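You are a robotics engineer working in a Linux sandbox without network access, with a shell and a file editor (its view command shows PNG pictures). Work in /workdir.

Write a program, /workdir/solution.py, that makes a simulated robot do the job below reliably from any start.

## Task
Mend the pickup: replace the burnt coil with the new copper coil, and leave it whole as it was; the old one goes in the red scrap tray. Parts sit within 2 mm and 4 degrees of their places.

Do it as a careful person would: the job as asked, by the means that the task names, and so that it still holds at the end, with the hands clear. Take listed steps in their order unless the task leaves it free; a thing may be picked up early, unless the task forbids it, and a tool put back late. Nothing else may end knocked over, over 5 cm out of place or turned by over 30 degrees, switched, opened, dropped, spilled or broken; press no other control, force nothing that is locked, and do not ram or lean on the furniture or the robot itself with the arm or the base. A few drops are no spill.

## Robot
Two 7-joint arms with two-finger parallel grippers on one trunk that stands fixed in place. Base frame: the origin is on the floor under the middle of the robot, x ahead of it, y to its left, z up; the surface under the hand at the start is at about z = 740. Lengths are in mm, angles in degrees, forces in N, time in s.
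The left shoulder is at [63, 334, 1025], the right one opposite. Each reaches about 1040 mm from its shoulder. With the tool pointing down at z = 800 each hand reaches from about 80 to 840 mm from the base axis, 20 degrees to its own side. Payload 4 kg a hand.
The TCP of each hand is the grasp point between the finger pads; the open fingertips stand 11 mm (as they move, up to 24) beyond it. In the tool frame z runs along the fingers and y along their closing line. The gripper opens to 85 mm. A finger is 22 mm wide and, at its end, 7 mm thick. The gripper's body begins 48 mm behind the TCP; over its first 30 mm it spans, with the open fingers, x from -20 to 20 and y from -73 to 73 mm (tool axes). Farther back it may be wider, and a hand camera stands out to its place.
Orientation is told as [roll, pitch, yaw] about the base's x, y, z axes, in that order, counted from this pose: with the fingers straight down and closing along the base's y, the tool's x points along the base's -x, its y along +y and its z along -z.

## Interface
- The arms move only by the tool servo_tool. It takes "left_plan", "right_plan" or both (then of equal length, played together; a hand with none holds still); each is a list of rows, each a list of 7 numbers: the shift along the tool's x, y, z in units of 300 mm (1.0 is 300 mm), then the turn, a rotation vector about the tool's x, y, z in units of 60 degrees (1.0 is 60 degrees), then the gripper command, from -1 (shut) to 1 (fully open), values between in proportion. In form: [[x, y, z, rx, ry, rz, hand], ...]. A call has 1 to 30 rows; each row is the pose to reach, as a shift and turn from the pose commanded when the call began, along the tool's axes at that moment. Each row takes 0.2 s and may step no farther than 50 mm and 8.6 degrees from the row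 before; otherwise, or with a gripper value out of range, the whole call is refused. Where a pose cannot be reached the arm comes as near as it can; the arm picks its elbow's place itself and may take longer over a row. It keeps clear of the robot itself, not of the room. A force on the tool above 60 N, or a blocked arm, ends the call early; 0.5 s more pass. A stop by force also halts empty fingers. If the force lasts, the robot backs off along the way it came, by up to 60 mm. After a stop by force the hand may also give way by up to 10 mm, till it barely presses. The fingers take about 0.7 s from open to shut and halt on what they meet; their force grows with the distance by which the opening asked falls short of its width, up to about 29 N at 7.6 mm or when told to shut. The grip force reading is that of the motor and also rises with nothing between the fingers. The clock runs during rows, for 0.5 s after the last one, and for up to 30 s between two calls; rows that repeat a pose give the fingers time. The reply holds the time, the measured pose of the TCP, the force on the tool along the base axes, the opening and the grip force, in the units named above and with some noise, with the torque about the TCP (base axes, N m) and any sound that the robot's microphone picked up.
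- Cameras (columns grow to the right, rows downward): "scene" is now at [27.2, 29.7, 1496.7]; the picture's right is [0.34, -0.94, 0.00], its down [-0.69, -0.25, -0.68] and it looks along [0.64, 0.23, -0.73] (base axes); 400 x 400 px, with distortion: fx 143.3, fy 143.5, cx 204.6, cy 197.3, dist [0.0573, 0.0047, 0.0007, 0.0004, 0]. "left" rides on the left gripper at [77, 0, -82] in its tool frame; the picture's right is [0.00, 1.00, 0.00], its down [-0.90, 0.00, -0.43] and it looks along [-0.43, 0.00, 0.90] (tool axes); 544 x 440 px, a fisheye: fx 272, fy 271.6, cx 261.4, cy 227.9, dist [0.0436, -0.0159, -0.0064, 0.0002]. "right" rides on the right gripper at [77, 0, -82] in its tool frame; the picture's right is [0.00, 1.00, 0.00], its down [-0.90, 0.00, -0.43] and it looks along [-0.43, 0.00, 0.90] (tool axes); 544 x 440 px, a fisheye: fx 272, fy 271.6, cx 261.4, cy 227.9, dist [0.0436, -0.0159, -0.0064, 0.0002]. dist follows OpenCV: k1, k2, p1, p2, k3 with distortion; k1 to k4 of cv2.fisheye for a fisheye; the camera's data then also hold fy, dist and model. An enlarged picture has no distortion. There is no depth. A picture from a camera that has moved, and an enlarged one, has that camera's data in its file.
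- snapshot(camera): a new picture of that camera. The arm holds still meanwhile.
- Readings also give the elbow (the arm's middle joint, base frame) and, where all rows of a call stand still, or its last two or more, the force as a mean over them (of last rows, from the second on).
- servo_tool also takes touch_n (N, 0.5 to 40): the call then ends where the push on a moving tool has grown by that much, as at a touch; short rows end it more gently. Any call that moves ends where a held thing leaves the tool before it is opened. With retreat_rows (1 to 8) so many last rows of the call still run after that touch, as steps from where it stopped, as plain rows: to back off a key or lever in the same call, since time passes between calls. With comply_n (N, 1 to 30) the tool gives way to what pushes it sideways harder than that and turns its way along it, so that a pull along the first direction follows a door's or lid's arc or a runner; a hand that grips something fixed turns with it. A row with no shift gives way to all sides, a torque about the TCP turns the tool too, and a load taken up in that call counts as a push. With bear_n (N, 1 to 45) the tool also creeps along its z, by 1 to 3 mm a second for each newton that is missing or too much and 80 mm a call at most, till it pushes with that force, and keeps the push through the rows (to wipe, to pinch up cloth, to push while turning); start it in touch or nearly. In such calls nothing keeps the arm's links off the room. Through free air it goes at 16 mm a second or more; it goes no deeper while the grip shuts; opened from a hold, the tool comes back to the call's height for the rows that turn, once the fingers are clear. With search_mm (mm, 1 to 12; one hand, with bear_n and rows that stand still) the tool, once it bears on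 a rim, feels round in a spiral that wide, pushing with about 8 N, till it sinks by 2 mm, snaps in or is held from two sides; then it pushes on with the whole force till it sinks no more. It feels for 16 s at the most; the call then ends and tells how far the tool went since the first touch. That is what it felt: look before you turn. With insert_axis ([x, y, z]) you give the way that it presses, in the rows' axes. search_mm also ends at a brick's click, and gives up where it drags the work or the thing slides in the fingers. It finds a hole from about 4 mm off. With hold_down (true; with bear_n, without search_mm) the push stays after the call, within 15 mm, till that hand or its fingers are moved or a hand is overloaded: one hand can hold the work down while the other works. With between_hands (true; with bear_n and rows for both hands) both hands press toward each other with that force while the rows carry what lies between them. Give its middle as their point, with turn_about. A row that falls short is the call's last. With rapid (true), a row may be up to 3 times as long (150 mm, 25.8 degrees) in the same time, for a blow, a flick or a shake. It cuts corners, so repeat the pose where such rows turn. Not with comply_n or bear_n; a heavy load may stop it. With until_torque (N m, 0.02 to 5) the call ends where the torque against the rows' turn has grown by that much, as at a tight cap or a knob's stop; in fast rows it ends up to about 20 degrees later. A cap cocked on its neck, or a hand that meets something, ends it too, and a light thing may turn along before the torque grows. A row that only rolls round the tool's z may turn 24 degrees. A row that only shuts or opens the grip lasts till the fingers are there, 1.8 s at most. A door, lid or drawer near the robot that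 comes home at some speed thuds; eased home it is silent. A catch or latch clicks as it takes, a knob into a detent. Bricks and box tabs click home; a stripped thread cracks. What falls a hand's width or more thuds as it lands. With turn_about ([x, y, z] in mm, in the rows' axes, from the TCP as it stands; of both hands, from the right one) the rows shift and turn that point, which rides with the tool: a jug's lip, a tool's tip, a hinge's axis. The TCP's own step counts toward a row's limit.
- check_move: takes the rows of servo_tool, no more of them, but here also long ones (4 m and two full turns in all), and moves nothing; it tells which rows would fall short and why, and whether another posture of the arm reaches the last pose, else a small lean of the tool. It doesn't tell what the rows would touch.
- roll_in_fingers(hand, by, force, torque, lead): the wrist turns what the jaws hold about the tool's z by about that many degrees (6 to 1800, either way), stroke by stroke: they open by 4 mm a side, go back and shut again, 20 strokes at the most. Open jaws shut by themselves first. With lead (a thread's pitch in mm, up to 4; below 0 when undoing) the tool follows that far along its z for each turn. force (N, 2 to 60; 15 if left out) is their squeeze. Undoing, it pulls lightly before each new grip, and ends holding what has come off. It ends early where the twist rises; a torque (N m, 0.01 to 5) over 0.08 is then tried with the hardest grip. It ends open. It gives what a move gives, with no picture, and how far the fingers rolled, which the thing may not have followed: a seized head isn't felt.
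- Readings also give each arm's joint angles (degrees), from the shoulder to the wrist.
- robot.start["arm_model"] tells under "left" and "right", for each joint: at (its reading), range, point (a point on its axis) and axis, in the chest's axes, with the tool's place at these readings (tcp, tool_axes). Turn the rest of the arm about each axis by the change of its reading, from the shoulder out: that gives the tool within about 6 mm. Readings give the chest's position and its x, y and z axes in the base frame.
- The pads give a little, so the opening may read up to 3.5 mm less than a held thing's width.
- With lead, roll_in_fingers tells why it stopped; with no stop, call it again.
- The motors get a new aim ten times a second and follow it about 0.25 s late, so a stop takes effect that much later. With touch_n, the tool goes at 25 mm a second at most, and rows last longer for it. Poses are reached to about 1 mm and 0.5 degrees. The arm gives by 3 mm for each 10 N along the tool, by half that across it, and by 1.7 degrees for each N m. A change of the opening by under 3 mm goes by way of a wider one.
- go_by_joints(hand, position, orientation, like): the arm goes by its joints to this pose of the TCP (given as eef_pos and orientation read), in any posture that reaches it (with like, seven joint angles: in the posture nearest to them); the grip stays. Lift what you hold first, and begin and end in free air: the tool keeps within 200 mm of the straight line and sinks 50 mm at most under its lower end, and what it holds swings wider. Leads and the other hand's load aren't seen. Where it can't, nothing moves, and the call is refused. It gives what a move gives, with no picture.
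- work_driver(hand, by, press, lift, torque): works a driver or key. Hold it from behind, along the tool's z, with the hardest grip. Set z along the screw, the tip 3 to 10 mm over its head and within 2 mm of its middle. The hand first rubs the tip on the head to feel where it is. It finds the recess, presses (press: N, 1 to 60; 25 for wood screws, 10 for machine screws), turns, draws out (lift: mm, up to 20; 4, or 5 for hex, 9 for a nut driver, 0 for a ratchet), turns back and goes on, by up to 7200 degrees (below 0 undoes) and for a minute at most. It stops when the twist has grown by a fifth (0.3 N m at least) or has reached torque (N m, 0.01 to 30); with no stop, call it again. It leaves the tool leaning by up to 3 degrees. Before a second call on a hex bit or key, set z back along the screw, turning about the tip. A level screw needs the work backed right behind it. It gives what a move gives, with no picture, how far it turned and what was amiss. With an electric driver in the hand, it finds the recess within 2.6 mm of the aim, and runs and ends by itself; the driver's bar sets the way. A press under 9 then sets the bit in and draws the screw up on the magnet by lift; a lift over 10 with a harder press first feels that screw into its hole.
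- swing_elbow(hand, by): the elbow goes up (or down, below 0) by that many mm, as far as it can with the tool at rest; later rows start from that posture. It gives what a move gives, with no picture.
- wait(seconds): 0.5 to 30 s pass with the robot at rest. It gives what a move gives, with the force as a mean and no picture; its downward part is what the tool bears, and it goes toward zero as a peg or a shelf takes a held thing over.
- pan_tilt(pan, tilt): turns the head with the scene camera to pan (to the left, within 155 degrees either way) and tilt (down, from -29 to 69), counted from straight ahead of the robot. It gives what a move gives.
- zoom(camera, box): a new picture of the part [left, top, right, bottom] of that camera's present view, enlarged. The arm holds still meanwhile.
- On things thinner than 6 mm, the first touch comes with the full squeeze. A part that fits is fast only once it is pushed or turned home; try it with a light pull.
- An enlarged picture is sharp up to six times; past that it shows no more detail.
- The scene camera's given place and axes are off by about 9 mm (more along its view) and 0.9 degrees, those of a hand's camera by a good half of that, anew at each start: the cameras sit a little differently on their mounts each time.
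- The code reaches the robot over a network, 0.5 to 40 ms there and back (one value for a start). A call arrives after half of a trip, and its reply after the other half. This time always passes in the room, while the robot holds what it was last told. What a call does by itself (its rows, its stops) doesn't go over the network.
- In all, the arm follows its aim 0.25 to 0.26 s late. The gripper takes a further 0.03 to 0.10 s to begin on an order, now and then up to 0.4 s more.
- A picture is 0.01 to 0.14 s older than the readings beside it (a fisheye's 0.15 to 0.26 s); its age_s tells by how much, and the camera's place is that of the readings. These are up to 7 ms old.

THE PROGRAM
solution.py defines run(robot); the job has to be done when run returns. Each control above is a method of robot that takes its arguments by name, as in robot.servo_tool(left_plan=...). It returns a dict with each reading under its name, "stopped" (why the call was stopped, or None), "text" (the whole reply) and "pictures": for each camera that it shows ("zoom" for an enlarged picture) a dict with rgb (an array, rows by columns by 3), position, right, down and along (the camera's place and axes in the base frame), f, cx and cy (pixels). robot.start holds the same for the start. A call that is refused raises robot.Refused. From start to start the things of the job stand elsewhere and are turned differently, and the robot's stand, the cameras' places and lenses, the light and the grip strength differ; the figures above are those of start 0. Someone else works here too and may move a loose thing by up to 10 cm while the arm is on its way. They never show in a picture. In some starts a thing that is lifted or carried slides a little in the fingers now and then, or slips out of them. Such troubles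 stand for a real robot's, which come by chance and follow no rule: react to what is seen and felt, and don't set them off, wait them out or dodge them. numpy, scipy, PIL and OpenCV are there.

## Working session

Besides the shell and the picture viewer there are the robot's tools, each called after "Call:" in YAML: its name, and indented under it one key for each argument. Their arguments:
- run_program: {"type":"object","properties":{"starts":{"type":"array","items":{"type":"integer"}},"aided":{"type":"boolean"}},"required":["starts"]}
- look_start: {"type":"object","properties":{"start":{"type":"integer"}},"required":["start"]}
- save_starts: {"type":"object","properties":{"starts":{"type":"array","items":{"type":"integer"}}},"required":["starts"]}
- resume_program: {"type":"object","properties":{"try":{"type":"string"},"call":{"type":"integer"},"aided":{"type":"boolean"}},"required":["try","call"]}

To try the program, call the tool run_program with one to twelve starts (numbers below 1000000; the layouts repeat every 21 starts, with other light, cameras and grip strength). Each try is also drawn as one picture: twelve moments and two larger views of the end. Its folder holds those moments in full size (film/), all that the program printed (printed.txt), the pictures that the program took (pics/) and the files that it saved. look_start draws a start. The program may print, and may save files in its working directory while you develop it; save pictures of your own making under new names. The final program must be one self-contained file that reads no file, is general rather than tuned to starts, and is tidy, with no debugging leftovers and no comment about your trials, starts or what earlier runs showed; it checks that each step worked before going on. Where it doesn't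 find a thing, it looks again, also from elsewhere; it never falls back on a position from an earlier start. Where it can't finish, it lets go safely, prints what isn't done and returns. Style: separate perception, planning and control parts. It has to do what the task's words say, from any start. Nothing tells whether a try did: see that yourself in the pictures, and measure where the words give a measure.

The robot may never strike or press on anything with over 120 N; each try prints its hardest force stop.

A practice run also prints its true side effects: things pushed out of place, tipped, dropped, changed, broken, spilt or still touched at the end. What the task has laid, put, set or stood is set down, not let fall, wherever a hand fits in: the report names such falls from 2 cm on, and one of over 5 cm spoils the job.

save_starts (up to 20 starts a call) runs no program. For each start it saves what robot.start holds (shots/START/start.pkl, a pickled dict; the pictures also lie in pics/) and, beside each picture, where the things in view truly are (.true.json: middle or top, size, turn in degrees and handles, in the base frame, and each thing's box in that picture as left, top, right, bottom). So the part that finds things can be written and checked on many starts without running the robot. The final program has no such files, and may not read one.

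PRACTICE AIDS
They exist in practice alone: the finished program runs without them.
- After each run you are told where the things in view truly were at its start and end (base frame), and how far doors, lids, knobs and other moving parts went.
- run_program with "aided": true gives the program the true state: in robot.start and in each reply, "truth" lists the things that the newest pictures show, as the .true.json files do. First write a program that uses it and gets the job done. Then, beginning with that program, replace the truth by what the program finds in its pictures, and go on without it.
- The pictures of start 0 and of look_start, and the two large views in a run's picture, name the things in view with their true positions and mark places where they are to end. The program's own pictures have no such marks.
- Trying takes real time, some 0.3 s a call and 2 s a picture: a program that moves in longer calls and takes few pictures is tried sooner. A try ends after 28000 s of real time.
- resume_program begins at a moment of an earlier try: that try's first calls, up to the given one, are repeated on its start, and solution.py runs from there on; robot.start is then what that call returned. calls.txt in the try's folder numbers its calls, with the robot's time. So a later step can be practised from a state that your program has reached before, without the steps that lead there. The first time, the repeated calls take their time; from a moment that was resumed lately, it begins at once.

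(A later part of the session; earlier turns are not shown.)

Call:
run_program:
  starts: [22,23,24,25,26,27,28,29,30,31,32,33]
  aided: true

```text
start 22: the program ran to its end; ended at 189 s after 106 calls; force stops 0; side effects: none; picture: runs/015_start22/film.png
truly, at the start (base frame, mm): copper coil middle [732.0, 530.0, 747.0], turned 17.0 degrees; pickup cover middle [655.0, 300.0, 780.0], turned -90.0 degrees; scrap top [752.0, 290.0, 744.0], turned 79.0 degrees; steel rule middle [470.0, 690.0, 940.0], turned 8.0 degrees; beaker of water middle [310.0, 720.0, 995.0], turned 0.0 degrees; masking tape middle [530.0, 780.0, 952.0], turned 0.0 degrees; tremolo spring middle [428.0, 805.0, 944.0], turned 75.0 degrees; tremolo spring middle [410.0, 820.0, 944.0], turned 60.0 degrees; glass cleaning dish middle [320.0, 830.0, 958.0], turned 0.0 degrees; open-ended spanner middle [165.0, 671.0, 941.0], turned 5.0 degrees; brass thumb nut middle [560.0, 18.0, 745.0], turned -90.0 degrees; brass thumb nut middle [560.0, -25.0, 745.0], turned -90.0 degrees; spare potentiometer middle [512.0, 890.0, 955.0], turned 0.0 degrees; brass thumb nut middle [560.0, 61.0, 745.0], turned -90.0 degrees; brass thumb nut middle [560.0, 104.0, 745.0], turned -90.0 degrees; sanding block middle [430.0, 910.0, 955.0], turned 30.0 degrees
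truly, at the end (base frame, mm): copper coil middle [655.0, 300.0, 777.0], turned -90.0 degrees; pickup cover middle [655.0, 300.0, 780.0], turned -90.0 degrees; burnt coil middle [752.0, 289.0, 751.0], turned 78.0 degrees; scrap top [752.0, 290.0, 744.0], turned 79.0 degrees; red scrap tray middle [752.0, 290.0, 751.0], turned 79.0 degrees; spacer middle [625.0, 104.0, 745.0], turned -90.0 degrees; brass thumb nut middle [560.0, 104.0, 745.0], turned -90.0 degrees; spacer middle [625.0, 61.0, 745.0], turned -90.0 degrees; brass thumb nut middle [560.0, 61.0, 745.0], turned -90.0 degrees; pickup leaflet middle [932.0, 357.0, 873.0], turned -91.0 degrees; spacer middle [625.0, 18.0, 745.0], turned -90.0 degrees; brass thumb nut middle [560.0, 18.0, 745.0], turned -90.0 degrees; pedal shell middle [735.0, 36.0, 760.0], turned -93.0 degrees; spacer middle [625.0, -25.0, 745.0], turned -90.0 degrees; brass thumb nut middle [560.0, -25.0, 745.0], turned -90.0 degrees; steel rule middle [470.0, 690.0, 940.0], turned 8.0 degrees
The pickup is mended.

start 23: the program ran to its end; ended at 183 s after 105 calls; force stops 0; side effects: none; picture: runs/015_start23/film.png
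truly, at the start (base frame, mm): copper coil middle [767.0, 144.0, 747.0], turned -165.0 degrees; pickup cover middle [705.0, 250.0, 780.0], turned -90.0 degrees; scrap top [765.0, 400.0, 744.0], turned -90.0 degrees; steel rule middle [520.0, 640.0, 940.0], turned 8.0 degrees; beaker of water middle [360.0, 670.0, 995.0], turned 0.0 degrees; masking tape middle [580.0, 730.0, 952.0], turned 0.0 degrees; red scrap tray middle [765.0, 400.0, 751.0], turned -90.0 degrees; open-ended spanner middle [215.0, 621.0, 941.0], turned 5.0 degrees; glass cleaning dish middle [370.0, 780.0, 958.0], turned 0.0 degrees; brass thumb nut middle [610.0, 11.0, 745.0], turned -90.0 degrees; brass thumb nut middle [610.0, -32.0, 745.0], turned -90.0 degrees; brass thumb nut middle [610.0, 54.0, 745.0], turned -90.0 degrees; brass thumb nut middle [610.0, -75.0, 745.0], turned -90.0 degrees; sanding block middle [480.0, 860.0, 955.0], turned 30.0 degrees; spacer middle [675.0, 11.0, 745.0], turned -90.0 degrees; spacer middle [675.0, -32.0, 745.0], turned -90.0 degrees
truly, at the end (base frame, mm): copper coil middle [705.0, 250.0, 777.0], turned -90.0 degrees; pickup cover middle [705.0, 250.0, 780.0], turned -90.0 degrees; burnt coil middle [765.0, 400.0, 751.0], turned 90.0 degrees; scrap top [765.0, 400.0, 744.0], turned -90.0 degrees; red scrap tray middle [765.0, 400.0, 751.0], turned -90.0 degrees; brass thumb nut middle [610.0, 54.0, 745.0], turned -90.0 degrees; steel rule middle [520.0, 640.0, 940.0], turned 8.0 degrees; brass thumb nut middle [610.0, 11.0, 745.0], turned -90.0 degrees; pickup leaflet middle [965.0, 280.0, 873.0], turned -89.0 degrees; brass thumb nut middle [610.0, -32.0, 745.0], turned -90.0 degrees; pedal base middle [640.0, -200.0, 768.0], turned -90.0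 degrees; pedal shell middle [785.0, -14.0, 760.0], turned -93.0 degrees; masking tape middle [580.0, 730.0, 952.0], turned 0.0 degrees; beaker of water middle [360.0, 670.0, 995.0], turned 0.0 degrees; brass thumb nut middle [610.0, -75.0, 745.0], turned -90.0 degrees
The pickup is mended.

start 24: the program ran to its end; ended at 169 s after 93 calls; force stops 0; side effects: none; picture: runs/015_start24/film.png
truly, at the start (base frame, mm): copper coil middle [778.0, 337.0, 747.0], turned 49.0 degrees; pickup cover middle [705.0, 250.0, 780.0], turned -90.0 degrees; scrap top [632.0, 207.0, 744.0], turned -74.0 degrees; steel rule middle [520.0, 640.0, 940.0], turned 8.0 degrees; masking tape middle [580.0, 730.0, 952.0], turned 0.0 degrees; beaker of water middle [360.0, 670.0, 995.0], turned 0.0 degrees; tremolo spring middle [478.0, 755.0, 944.0], turned 75.0 degrees; tremolo spring middle [460.0, 770.0, 944.0], turned 60.0 degrees; glass cleaning dish middle [370.0, 780.0, 958.0], turned 0.0 degrees; spare potentiometer middle [562.0, 840.0, 955.0], turned 0.0 degrees; sanding block middle [480.0, 860.0, 955.0], turned 30.0 degrees; open-ended spanner middle [215.0, 621.0, 941.0], turned 5.0 degrees; spare potentiometer middle [601.0, 872.0, 955.0], turned 70.0 degrees; brass thumb nut middle [610.0, 11.0, 745.0], turned -90.0 degrees; brass thumb nut middle [610.0, -32.0, 745.0], turned -90.0 degrees; brass thumb nut middle [610.0, 54.0, 745.0], turned -90.0 degrees
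truly, at the end (base frame, mm): copper coil middle [705.0, 250.0, 777.0], turned -90.0 degrees; pickup cover middle [705.0, 250.0, 780.0], turned -90.0 degrees; burnt coil middle [632.0, 209.0, 751.0], turned -74.0 degrees; scrap top [632.0, 207.0, 744.0], turned -74.0 degrees; red scrap tray middle [632.0, 207.0, 751.0], turned -74.0 degrees; brass thumb nut middle [610.0, 54.0, 745.0], turned -90.0 degrees; spacer middle [675.0, 54.0, 745.0], turned -90.0 degrees; steel rule middle [520.0, 640.0, 940.0], turned 8.0 degrees; brass thumb nut middle [610.0, 11.0, 745.0], turned -90.0 degrees; pickup leaflet middle [967.0, 328.0, 873.0], turned -91.0 degrees; brass thumb nut middle [610.0, -32.0, 745.0], turned -90.0 degrees; pedal shell middle [785.0, -14.0, 760.0], turned -93.0 degrees; masking tape middle [580.0, 730.0, 952.0], turned 0.0 degrees; pedal base middle [640.0, -200.0, 768.0], turned -90.0 degrees; beaker of water middle [360.0, 670.0, 995.0], turned 0.0 degrees; brass thumb nut middle [610.0, -75.0, 745.0], turned -90.0 degrees
The pickup is mended.

start 25: the program ran to its end; ended at 167 s after 91 calls; force stops 0; side effects: none; picture: runs/015_start25/film.png
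truly, at the start (base frame, mm): copper coil middle [721.0, 306.0, 747.0], turned -141.0 degrees; pickup cover middle [655.0, 300.0, 780.0], turned -90.0 degrees; scrap top [563.0, 479.0, 744.0], turned 148.0 degrees; steel rule middle [470.0, 690.0, 940.0], turned 8.0 degrees; beaker of water middle [310.0, 720.0, 995.0], turned 0.0 degrees; masking tape middle [530.0, 780.0, 952.0], turned 0.0 degrees; tremolo spring middle [428.0, 805.0, 944.0], turned 75.0 degrees; tremolo spring middle [410.0, 820.0, 944.0], turned 60.0 degrees; glass cleaning dish middle [320.0, 830.0, 958.0], turned 0.0 degrees; red scrap tray middle [563.0, 479.0, 751.0], turned 148.0 degrees; spare potentiometer middle [512.0, 890.0, 955.0], turned 0.0 degrees; sanding block middle [430.0, 910.0, 955.0], turned 30.0 degrees; open-ended spanner middle [165.0, 671.0, 941.0], turned 5.0 degrees; spare potentiometer middle [551.0, 922.0, 955.0], turned 70.0 degrees; brass thumb nut middle [560.0, 18.0, 745.0], turned -90.0 degrees; brass thumb nut middle [560.0, 61.0, 745.0], turned -90.0 degrees
truly, at the end (base frame, mm): copper coil middle [655.0, 300.0, 777.0], turned -90.0 degrees; pickup cover middle [655.0, 300.0, 780.0], turned -90.0 degrees; burnt coil middle [563.0, 480.0, 751.0], turned -32.0 degrees; scrap top [563.0, 479.0, 744.0], turned 148.0 degrees; red scrap tray middle [563.0, 479.0, 751.0], turned 148.0 degrees; brass thumb nut middle [560.0, 104.0, 745.0], turned -90.0 degrees; brass thumb nut middle [560.0, 61.0, 745.0], turned -90.0 degrees; pickup leaflet middle [910.0, 421.0, 873.0], turned -93.0 degrees; brass thumb nut middle [560.0, 18.0, 745.0], turned -90.0 degrees; pedal shell middle [735.0, 36.0, 760.0], turned -93.0 degrees; brass thumb nut middle [560.0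, -25.0, 745.0], turned -90.0 degrees; pedal base middle [590.0, -150.0, 768.0], turned -90.0 degrees; steel rule middle [470.0, 690.0, 940.0], turned 8.0 degrees
The pickup is mended.

start 26: the program ran to its end; ended at 171 s after 94 calls; force stops 0; side effects: none; picture: runs/015_start26/film.png
truly, at the start (base frame, mm): copper coil middle [769.0, 258.0, 747.0], turned 84.0 degrees; pickup cover middle [705.0, 250.0, 780.0], turned -90.0 degrees; scrap top [684.0, 386.0, 744.0], turned -21.0 degrees; steel rule middle [520.0, 640.0, 940.0], turned 8.0 degrees; beaker of water middle [360.0, 670.0, 995.0], turned 0.0 degrees; masking tape middle [580.0, 730.0, 952.0], turned 0.0 degrees; brass thumb nut middle [610.0, 11.0, 745.0], turned -90.0 degrees; red scrap tray middle [684.0, 386.0, 751.0], turned -21.0 degrees; brass thumb nut middle [610.0, 54.0, 745.0], turned -90.0 degrees; brass thumb nut middle [610.0, -32.0, 745.0], turned -90.0 degrees; brass thumb nut middle [610.0, -75.0, 745.0], turned -90.0 degrees; tremolo spring middle [478.0, 755.0, 944.0], turned 75.0 degrees; open-ended spanner middle [215.0, 621.0, 941.0], turned 5.0 degrees; tremolo spring middle [460.0, 770.0, 944.0], turned 60.0 degrees; spacer middle [675.0, 11.0, 745.0], turned -90.0 degrees; spacer middle [675.0, 54.0, 745.0], turned -90.0 degrees
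truly, at the end (base frame, mm): copper coil middle [705.0, 250.0, 777.0], turned -90.0 degrees; pickup cover middle [705.0, 250.0, 780.0], turned -90.0 degrees; burnt coil middle [683.0, 386.0, 751.0], turned -21.0 degrees; scrap top [684.0, 386.0, 744.0], turned -21.0 degrees; red scrap tray middle [684.0, 386.0, 751.0], turned -21.0 degrees; brass thumb nut middle [610.0, 54.0, 745.0], turned -90.0 degrees; steel rule middle [520.0, 640.0, 940.0], turned 8.0 degrees; brass thumb nut middle [610.0, 11.0, 745.0], turned -90.0 degrees; pickup leaflet middle [969.0, 346.0, 873.0], turned -95.0 degrees; brass thumb nut middle [610.0, -32.0, 745.0], turned -90.0 degrees; pedal base middle [640.0, -200.0, 768.0], turned -90.0 degrees; pedal shell middle [785.0, -14.0, 760.0], turned -93.0 degrees; masking tape middle [580.0, 730.0, 952.0], turned 0.0 degrees; brass thumb nut middle [610.0, -75.0, 745.0], turned -90.0 degrees
The pickup is mended.

start 27: the program ran to its end; ended at 179 s after 96 calls; force stops 0; side effects: none; picture: runs/015_start27/film.png
truly, at the start (base frame, mm): copper coil middle [568.0, 335.0, 747.0], turned 20.0 degrees; pickup cover middle [655.0, 300.0, 780.0], turned -90.0 degrees; scrap top [715.0, 450.0, 744.0], turned -90.0 degrees; steel rule middle [470.0, 690.0, 940.0], turned 8.0 degrees; beaker of water middle [310.0, 720.0, 995.0], turned 0.0 degrees; masking tape middle [530.0, 780.0, 952.0], turned 0.0 degrees; tremolo spring middle [428.0, 805.0, 944.0], turned 75.0 degrees; tremolo spring middle [410.0, 820.0, 944.0], turned 60.0 degrees; glass cleaning dish middle [320.0, 830.0, 958.0], turned 0.0 degrees; spare potentiometer middle [512.0, 890.0, 955.0], turned 0.0 degrees; open-ended spanner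 middle [165.0, 671.0, 941.0], turned 5.0 degrees; sanding block middle [430.0, 910.0, 955.0], turned 30.0 degrees; spare potentiometer middle [551.0, 922.0, 955.0], turned 70.0 degrees; brass thumb nut middle [560.0, 18.0, 745.0], turned -90.0 degrees; brass thumb nut middle [560.0, -25.0, 745.0], turned -90.0 degrees; brass thumb nut middle [560.0, 61.0, 745.0], turned -90.0 degrees
truly, at the end (base frame, mm): copper coil middle [655.0, 300.0, 777.0], turned -90.0 degrees; pickup cover middle [655.0, 300.0, 780.0], turned -90.0 degrees; burnt coil middle [714.0, 448.0, 751.0], turned 89.0 degrees; scrap top [715.0, 450.0, 744.0], turned -90.0 degrees; red scrap tray middle [715.0, 450.0, 751.0], turned -90.0 degrees; brass thumb nut middle [560.0, 104.0, 745.0], turned -90.0 degrees; brass thumb nut middle [560.0, 61.0, 745.0], turned -90.0 degrees; pickup leaflet middle [906.0, 368.0, 873.0], turned -82.0 degrees; brass thumb nut middle [560.0, 18.0, 745.0], turned -90.0 degrees; pedal shell middle [735.0, 36.0, 760.0], turned -93.0 degrees; brass thumb nut middle [560.0, -25.0, 745.0], turned -90.0 degrees; pedal base middle [590.0, -150.0, 768.0], turned -90.0 degrees; steel rule middle [470.0, 690.0, 940.0], turned 8.0 degrees
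The pickup is mended.

start 28: the program ran to its end; ended at 175 s after 95 calls; force stops 0; side effects: none; picture: runs/015_start28/film.png
truly, at the start (base frame, mm): copper coil middle [650.0, 383.0, 747.0], turned 133.0 degrees; pickup cover middle [755.0, 200.0, 780.0], turned -90.0 degrees; scrap top [653.0, 173.0, 744.0], turned -38.0 degrees; beaker of water middle [410.0, 620.0, 995.0], turned 0.0 degrees; steel rule middle [570.0, 590.0, 940.0], turned 8.0 degrees; open-ended spanner middle [265.0, 571.0, 941.0], turned 5.0 degrees; tremolo spring middle [528.0, 705.0, 944.0], turned 75.0 degrees; glass cleaning dish middle [420.0, 730.0, 958.0], turned 0.0 degrees; tremolo spring middle [510.0, 720.0, 944.0], turned 60.0 degrees; masking tape middle [630.0, 680.0, 952.0], turned 0.0 degrees; dusting brush middle [220.0, 720.0, 948.0], turned 90.0 degrees; brass thumb nut middle [660.0, -39.0, 745.0], turned -90.0 degrees; brass thumb nut middle [660.0, 4.0, 745.0], turned -90.0 degrees; brass thumb nut middle [660.0, -82.0, 745.0], turned -90.0 degrees; brass thumb nut middle [660.0, -125.0, 745.0], turned -90.0 degrees; sanding block middle [530.0, 810.0, 955.0], turned 30.0 degrees
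truly, at the end (base frame, mm): copper coil middle [755.0, 200.0, 777.0], turned -90.0 degrees; pickup cover middle [755.0, 200.0, 780.0], turned -90.0 degrees; burnt coil middle [658.0, 176.0, 751.0], turned -35.0 degrees; scrap top [653.0, 173.0, 744.0], turned -38.0 degrees; red scrap tray middle [653.0, 173.0, 751.0], turned -38.0 degrees; steel rule middle [570.0, 590.0, 940.0], turned 8.0 degrees; beaker of water middle [410.0, 620.0, 995.0], turned 0.0 degrees; masking tape middle [630.0, 680.0, 952.0], turned 0.0 degrees; brass thumb nut middle [660.0, 4.0, 745.0], turned -90.0 degrees; spacer middle [725.0, 4.0, 745.0], turned -90.0 degrees; brass thumb nut middle [660.0, -39.0, 745.0], turned -90.0 degrees; pickup leaflet middle [1000.0, 334.0, 873.0], turned -90.0 degrees; spacer middle [725.0, -39.0, 745.0], turned -90.0 degrees; pedal base middle [690.0, -250.0, 768.0], turned -90.0 degrees; open-ended spanner middle [265.0, 571.0, 941.0], turned 5.0 degrees
Trouble: the burnt coil slipped from the fingers.
Trouble: the arm was stopped on its way.
The pickup is mended.

start 29: the program ran to its end; ended at 174 s after 95 calls; force stops 0; side effects: none; picture: runs/015_start29/film.png
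truly, at the start (base frame, mm): copper coil middle [695.0, 190.0, 747.0], turned -126.0 degrees; pickup cover middle [755.0, 250.0, 780.0], turned -90.0 degrees; scrap top [815.0, 400.0, 744.0], turned -90.0 degrees; steel rule middle [570.0, 640.0, 940.0], turned 8.0 degrees; beaker of water middle [410.0, 670.0, 995.0], turned 0.0 degrees; masking tape middle [630.0, 730.0, 952.0], turned 0.0 degrees; tremolo spring middle [528.0, 755.0, 944.0], turned 75.0 degrees; tremolo spring middle [510.0, 770.0, 944.0], turned 60.0 degrees; spare potentiometer middle [612.0, 840.0, 955.0], turned 0.0 degrees; sanding block middle [530.0, 860.0, 955.0], turned 30.0 degrees; spare potentiometer middle [651.0, 872.0, 955.0], turned 70.0 degrees; red scrap tray middle [815.0, 400.0, 751.0], turned -90.0 degrees; brass thumb nut middle [660.0, -32.0, 745.0], turned -90.0 degrees; brass thumb nut middle [660.0, 11.0, 745.0], turned -90.0 degrees; brass thumb nut middle [660.0, -75.0, 745.0], turned -90.0 degrees; brass thumb nut middle [660.0, 54.0, 745.0], turned -90.0 degrees
truly, at the end (base frame, mm): copper coil middle [755.0, 250.0, 777.0], turned -90.0 degrees; pickup cover middle [755.0, 250.0, 780.0], turned -90.0 degrees; burnt coil middle [814.0, 399.0, 751.0], turned 90.0 degrees; scrap top [815.0, 400.0, 744.0], turned -90.0 degrees; red scrap tray middle [815.0, 400.0, 751.0], turned -90.0 degrees; steel rule middle [570.0, 640.0, 940.0], turned 8.0 degrees; brass thumb nut middle [660.0, 54.0, 745.0], turned -90.0 degrees; brass thumb nut middle [660.0, 11.0, 745.0], turned -90.0 degrees; brass thumb nut middle [660.0, -32.0, 745.0], turned -90.0 degrees; beaker of water middle [410.0, 670.0, 995.0], turned 0.0 degrees; masking tape middle [630.0, 730.0, 952.0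], turned 0.0 degrees; pickup leaflet middle [1003.0, 413.0, 873.0], turned -90.0 degrees; pedal base middle [690.0, -200.0, 768.0], turned -90.0 degrees; brass thumb nut middle [660.0, -75.0, 745.0], turned -90.0 degrees
The pickup is mended.

start 30: the program ran to its end; ended at 173 s after 96 calls; force stops 0; side effects: none; picture: runs/015_start30/film.png
truly, at the start (base frame, mm): copper coil middle [572.0, 248.0, 747.0], turned 139.0 degrees; pickup cover middle [705.0, 250.0, 780.0], turned -90.0 degrees; scrap top [718.0, 403.0, 744.0], turned -168.0 degrees; steel rule middle [520.0, 640.0, 940.0], turned 8.0 degrees; beaker of water middle [360.0, 670.0, 995.0], turned 0.0 degrees; masking tape middle [580.0, 730.0, 952.0], turned 0.0 degrees; tremolo spring middle [478.0, 755.0, 944.0], turned 75.0 degrees; tremolo spring middle [460.0, 770.0, 944.0], turned 60.0 degrees; glass cleaning dish middle [370.0, 780.0, 958.0], turned 0.0 degrees; spare potentiometer middle [562.0, 840.0, 955.0], turned 0.0 degrees; sanding block middle [480.0, 860.0, 955.0], turned 30.0 degrees; open-ended spanner middle [215.0, 621.0, 941.0], turned 5.0 degrees; spare potentiometer middle [601.0, 872.0, 955.0], turned 70.0 degrees; sponge middle [270.0, 870.0, 956.0]; dusting brush middle [170.0, 770.0, 948.0], turned 90.0 degrees; brass thumb nut middle [610.0, 11.0, 745.0], turned -90.0 degrees
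truly, at the end (base frame, mm): copper coil middle [705.0, 250.0, 777.0], turned -90.0 degrees; pickup cover middle [705.0, 250.0, 780.0], turned -90.0 degrees; burnt coil middle [718.0, 402.0, 751.0], turned 12.0 degrees; scrap top [718.0, 403.0, 744.0], turned -168.0 degrees; red scrap tray middle [718.0, 403.0, 751.0], turned -168.0 degrees; brass thumb nut middle [610.0, 54.0, 745.0], turned -90.0 degrees; spacer middle [675.0, 54.0, 745.0], turned -90.0 degrees; steel rule middle [520.0, 640.0, 940.0], turned 8.0 degrees; brass thumb nut middle [610.0, 11.0, 745.0], turned -90.0 degrees; spacer middle [675.0, 11.0, 745.0], turned -90.0 degrees; pickup leaflet middle [957.0, 375.0, 873.0], turned -97.0 degrees; brass thumb nut middle [610.0, -32.0, 745.0], turned -90.0 degrees; spacer middle [675.0, -32.0, 745.0], turned -90.0 degrees; pedal base middle [640.0, -200.0, 768.0], turned -90.0 degrees; pedal shell middle [785.0, -14.0, 760.0], turned -93.0 degrees; masking tape middle [580.0, 730.0, 952.0], turned 0.0 degrees
The pickup is mended.

start 31: the program ran to its end; ended at 203 s after 114 calls; force stops 0; side effects: none; picture: runs/015_start31/film.png
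truly, at the start (base frame, mm): copper coil middle [579.0, 312.0, 747.0], turned 174.0 degrees; pickup cover middle [655.0, 300.0, 780.0], turned -90.0 degrees; scrap top [726.0, 349.0, 744.0], turned -92.0 degrees; steel rule middle [470.0, 690.0, 940.0], turned 8.0 degrees; masking tape middle [530.0, 780.0, 952.0], turned 0.0 degrees; beaker of water middle [310.0, 720.0, 995.0], turned 0.0 degrees; tremolo spring middle [428.0, 805.0, 944.0], turned 75.0 degrees; tremolo spring middle [410.0, 820.0, 944.0], turned 60.0 degrees; brass thumb nut middle [560.0, 18.0, 745.0], turned -90.0 degrees; brass thumb nut middle [560.0, -25.0, 745.0], turned -90.0 degrees; brass thumb nut middle [560.0, 61.0, 745.0], turned -90.0 degrees; spare potentiometer middle [512.0, 890.0, 955.0], turned 0.0 degrees; glass cleaning dish middle [320.0, 830.0, 958.0], turned 0.0 degrees; brass thumb nut middle [560.0, 104.0, 745.0], turned -90.0 degrees; sanding block middle [430.0, 910.0, 955.0], turned 30.0 degrees; spare potentiometer middle [551.0, 922.0, 955.0], turned 70.0 degrees
truly, at the end (base frame, mm): copper coil middle [655.0, 300.0, 777.0], turned -90.0 degrees; pickup cover middle [655.0, 300.0, 780.0], turned -90.0 degrees; burnt coil middle [726.0, 348.0, 751.0], turned 88.0 degrees; scrap top [726.0, 349.0, 744.0], turned -92.0 degrees; red scrap tray middle [726.0, 349.0, 751.0], turned -92.0 degrees; brass thumb nut middle [560.0, 104.0, 745.0], turned -90.0 degrees; brass thumb nut middle [560.0, 61.0, 745.0], turned -90.0 degrees; pickup leaflet middle [906.0, 411.0, 873.0], turned -90.0 degrees; brass thumb nut middle [560.0, 18.0, 745.0], turned -90.0 degrees; pedal shell middle [735.0, 36.0, 760.0], turned -93.0 degrees; brass thumb nut middle [560.0,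 -25.0, 745.0], turned -90.0 degrees; pedal base middle [590.0, -150.0, 768.0], turned -90.0 degrees; steel rule middle [470.0, 690.0, 940.0], turned 8.0 degrees
Trouble: the cover slipped from the fingers.
The pickup is mended.

start 32: the program ran to its end; ended at 176 s after 98 calls; force stops 0; side effects: none; picture: runs/015_start32/film.png
truly, at the start (base frame, mm): copper coil middle [677.0, 249.0, 747.0], turned -33.0 degrees; pickup cover middle [755.0, 250.0, 780.0], turned -90.0 degrees; scrap top [672.0, 439.0, 744.0], turned -24.0 degrees; beaker of water middle [410.0, 670.0, 995.0], turned 0.0 degrees; steel rule middle [570.0, 640.0, 940.0], turned 8.0 degrees; open-ended spanner middle [265.0, 621.0, 941.0], turned 5.0 degrees; tremolo spring middle [528.0, 755.0, 944.0], turned 75.0 degrees; masking tape middle [630.0, 730.0, 952.0], turned 0.0 degrees; tremolo spring middle [510.0, 770.0, 944.0], turned 60.0 degrees; glass cleaning dish middle [420.0, 780.0, 958.0], turned 0.0 degrees; red scrap tray middle [672.0, 439.0, 751.0], turned -24.0 degrees; brass thumb nut middle [660.0, -32.0, 745.0], turned -90.0 degrees; brass thumb nut middle [660.0, 11.0, 745.0], turned -90.0 degrees; brass thumb nut middle [660.0, -75.0, 745.0], turned -90.0 degrees; brass thumb nut middle [660.0, 54.0, 745.0], turned -90.0 degrees; dusting brush middle [220.0, 770.0, 948.0], turned 90.0 degrees
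truly, at the end (base frame, mm): copper coil middle [755.0, 250.0, 777.0], turned -90.0 degrees; pickup cover middle [755.0, 250.0, 780.0], turned -90.0 degrees; burnt coil middle [671.0, 440.0, 751.0], turned -24.0 degrees; scrap top [672.0, 439.0, 744.0], turned -24.0 degrees; red scrap tray middle [672.0, 439.0, 751.0], turned -24.0 degrees; steel rule middle [570.0, 640.0, 940.0], turned 8.0 degrees; brass thumb nut middle [660.0, 54.0, 745.0], turned -90.0 degrees; pickup leaflet middle [935.0, 349.0, 873.0], turned -92.0 degrees; brass thumb nut middle [660.0, 11.0, 745.0], turned -90.0 degrees; brass thumb nut middle [660.0, -32.0, 745.0], turned -90.0 degrees; beaker of water middle [410.0, 670.0, 995.0], turned 0.0 degrees; masking tape middle [630.0, 730.0, 952.0], turned 0.0 degrees; brass thumb nut middle [660.0, -75.0, 745.0], turned -90.0 degrees; pedal base middle [690.0, -200.0, 768.0], turned -90.0 degrees; pedal shell middle [835.0, -14.0, 760.0], turned -93.0 degrees
The pickup is mended.

start 33: the program ran to its end; ended at 164 s after 100 calls; force stops 0; side effects: none; picture: runs/015_start33/film.png
truly, at the start (base frame, mm): copper coil middle [661.0, 126.0, 747.0], turned -175.0 degrees; pickup cover middle [705.0, 250.0, 780.0], turned -90.0 degrees; scrap top [748.0, 358.0, 744.0], turned 149.0 degrees; steel rule middle [520.0, 640.0, 940.0], turned 8.0 degrees; masking tape middle [580.0, 730.0, 952.0], turned 0.0 degrees; beaker of water middle [360.0, 670.0, 995.0], turned 0.0 degrees; tremolo spring middle [478.0, 755.0, 944.0], turned 75.0 degrees; tremolo spring middle [460.0, 770.0, 944.0], turned 60.0 degrees; glass cleaning dish middle [370.0, 780.0, 958.0], turned 0.0 degrees; spare potentiometer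 middle [562.0, 840.0, 955.0], turned 0.0 degrees; open-ended spanner middle [215.0, 621.0, 941.0], turned 5.0 degrees; sanding block middle [480.0, 860.0, 955.0], turned 30.0 degrees; spare potentiometer middle [601.0, 872.0, 955.0], turned 70.0 degrees; red scrap tray middle [748.0, 358.0, 751.0], turned 149.0 degrees
truly, at the end (base frame, mm): copper coil middle [705.0, 250.0, 777.0], turned -90.0 degrees; pickup cover middle [705.0, 250.0, 780.0], turned -90.0 degrees; burnt coil middle [747.0, 359.0, 751.0], turned -31.0 degrees; scrap top [748.0, 358.0, 744.0], turned 149.0 degrees; red scrap tray middle [748.0, 358.0, 751.0], turned 149.0 degrees; brass thumb nut middle [610.0, 54.0, 745.0], turned -90.0 degrees; steel rule middle [520.0, 640.0, 940.0], turned 8.0 degrees; brass thumb nut middle [610.0, 11.0, 745.0], turned -90.0 degrees; pickup leaflet middle [977.0, 322.0, 873.0], turned -87.0 degrees; brass thumb nut middle [610.0, -32.0, 745.0], turned -90.0 degrees; pedal shell middle [785.0, -14.0, 760.0], turned -93.0 degrees; masking tape middle [580.0, 730.0, 952.0], turned 0.0 degrees; brass thumb nut middle [610.0, -75.0, 745.0], turned -90.0 degrees
The pickup is mended.
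```

```bash
cd /workdir; grep -B8 -A24 "MISHAP the burnt" runs/015_start28/log.txt | cut -c1-220; echo; grep -B6 -A16 "MISHAP the cover" runs/015_start31/log.txt | cut -c1-180
```

```text
       #41 servo 11  t 87.0 [753.7, 200.3, 820.2] [0.2, 0.0, 89.7] F [-1.3, 0.7, -0.6] w 30.2
             truth burnt coil [754.0, 200.0, 798.0] -90.0 0
       #42 zoom view 13
       < find_in_fingers burnt coil [753.7 200.2 806.5 | -0.4 -0.3 -89.8] o0.84 h0.88 0.0s
         in hand [-0.1 -0.0 -13.7 | -0.2 -0.3 -179.5]
     > put_in_tray
       #43 servo 12  t 90.1 [655.9, 172.3, 800.9] [-0.1, -0.2, 142.2] F [-0.4, 0.2, 0.0] w 0.0
             truth burnt coil [658.0, 176.0, 751.0] -35.0 0
       MISHAP the burnt coil slipped from the fingers
   > recover
     #44 servo 3  t 90.8 [656.2, 172.5, 802.3] [-0.2, 0.0, 142.2] F [0.1, 0.3, 0.7] w 0.0 stopped in row 2 (left hand): the held thing left the tool; the commanded pose is now the measured one
     MISHAP the arm was stopped on its way
   > recover
     #45 servo 3  t 91.9 [656.9, 172.8, 819.3] [-0.1, -0.1, 142.2] F [0.1, 0.1, 0.0] w 0.0
   > scrap_old_coil
     > approach burnt coil
       < grasp burnt coil [656.0 172.4 798.3 | 0.1 0.1 142.7] open 44 gap 16.9 cost 0.2 0.0s
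       #46 servo 4  t 93.2 [655.1, 172.2, 824.0] [-0.1, -0.1, 142.7] F [-0.3, -0.8, -0.1] w 0.0
       #47 servo 5  t 95.2 [655.1, 172.2, 823.9] [-0.1, -0.2, 142.7] F [-0.3, 0.0, 0.1] w 44.3
       #48 zoom view 14
       < confirm_part burnt coil None 0.1s
       > search burnt coil
         #49 snapshot view 15
         < find_part burnt coil [658.0 175.7 758.7 | -0.0 0.0 -34.7] o0.96 h0.99 2.1s
       < grasp burnt coil [658.0 175.7 769.8 | 0.0 -0.0 145.3] open 40 gap 1.5 cost 4.8 0.7s
       #50 servo 4  t 99.5 [657.9, 174.5, 794.6] [0.2, 0.2, 145.0] F [-1.0, -0.3, -0.1] w 44.3
       #51 zoom view 16
       < confirm_part burnt coil [657.5 175.5 758.7 | -0.0 -0.0 -34.8] o0.91 h1.00 0.1s
 > persist
   > fit_new_coil
     > approach copper coil
       < grasp copper coil [651.8 381.0 766.5 | -0.0 0.0 133.0] open 44 gap 4.2 cost 0.6 0.0s
       #52 servo 13  t 102.8 [650.0, 382.5, 796.4] [-0.1, 0.1, 133.4] F [0.1, -0.3, 0.2] w 44.3

       > lay_down [618.0 444.0 758.8 | 0.0 0.0 -89.9]
         #30 zoom view 11
         < find_in_fingers cover [617.7 444.0 790.6 | -0.0 0.0 -89.8] o1.00 h0.86 0.0s
           in hand [0.0 0.1 -7.0 | -0.0 0.1 179.9]
         #31 servo 9 {'touch_n': 3} t 66.9 [617.9, 443.8, 782.9] [0.0, 0.1, 90.3] F [0.5, -0.3, 1.1] w 0.2 TOUCH
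               truth pickup cover [624.0, 443.0, 749.0] -87.0 0
         MISHAP the cover slipped from the fingers
   > recover
     #32 servo 3  t 68.0 [618.1, 443.8, 810.2] [0.2, 0.1, 90.3] F [0.6, 0.6, 0.0] w 0.2
   > remove_cover
     > approach cover
       < grasp cover [617.8 443.8 782.7 | -0.0 0.0 -89.8] open 51 gap 22.1 cost 0.9 0.0s
       #33 servo 20  t 72.6 [617.7, 444.1, 809.8] [0.1, -0.3, -131.6] F [0.1, 0.1, 0.0] w 0.2
       #34 servo 8  t 74.7 [617.6, 443.9, 809.7] [-0.1, 0.4, -89.6] F [0.1, -0.8, 0.1] w 0.2
       #35 servo 5  t 76.8 [617.6, 443.9, 809.7] [-0.1, 0.4, -89.6] F [0.1, 0.4, 0.1] w 51.6
       #36 zoom view 12
       < confirm_part cover None 0.1s
       > search cover
         #37 snapshot view 13
         < find_part cover [624.3 443.2 758.1 | -0.0 0.0 -86.8] o0.94 h0.96 1.0s
       < grasp cover [624.3 443.2 764.9 | -0.0 0.0 -86.8] open 51 gap 4.3 cost 0.9 0.0s
       #38 servo 4  t 79.2 [624.4, 442.1, 792.1] [0.0, 0.0, -86.9] F [-0.4, -0.1, -0.3] w 51.6
       #39 zoom view 14
```

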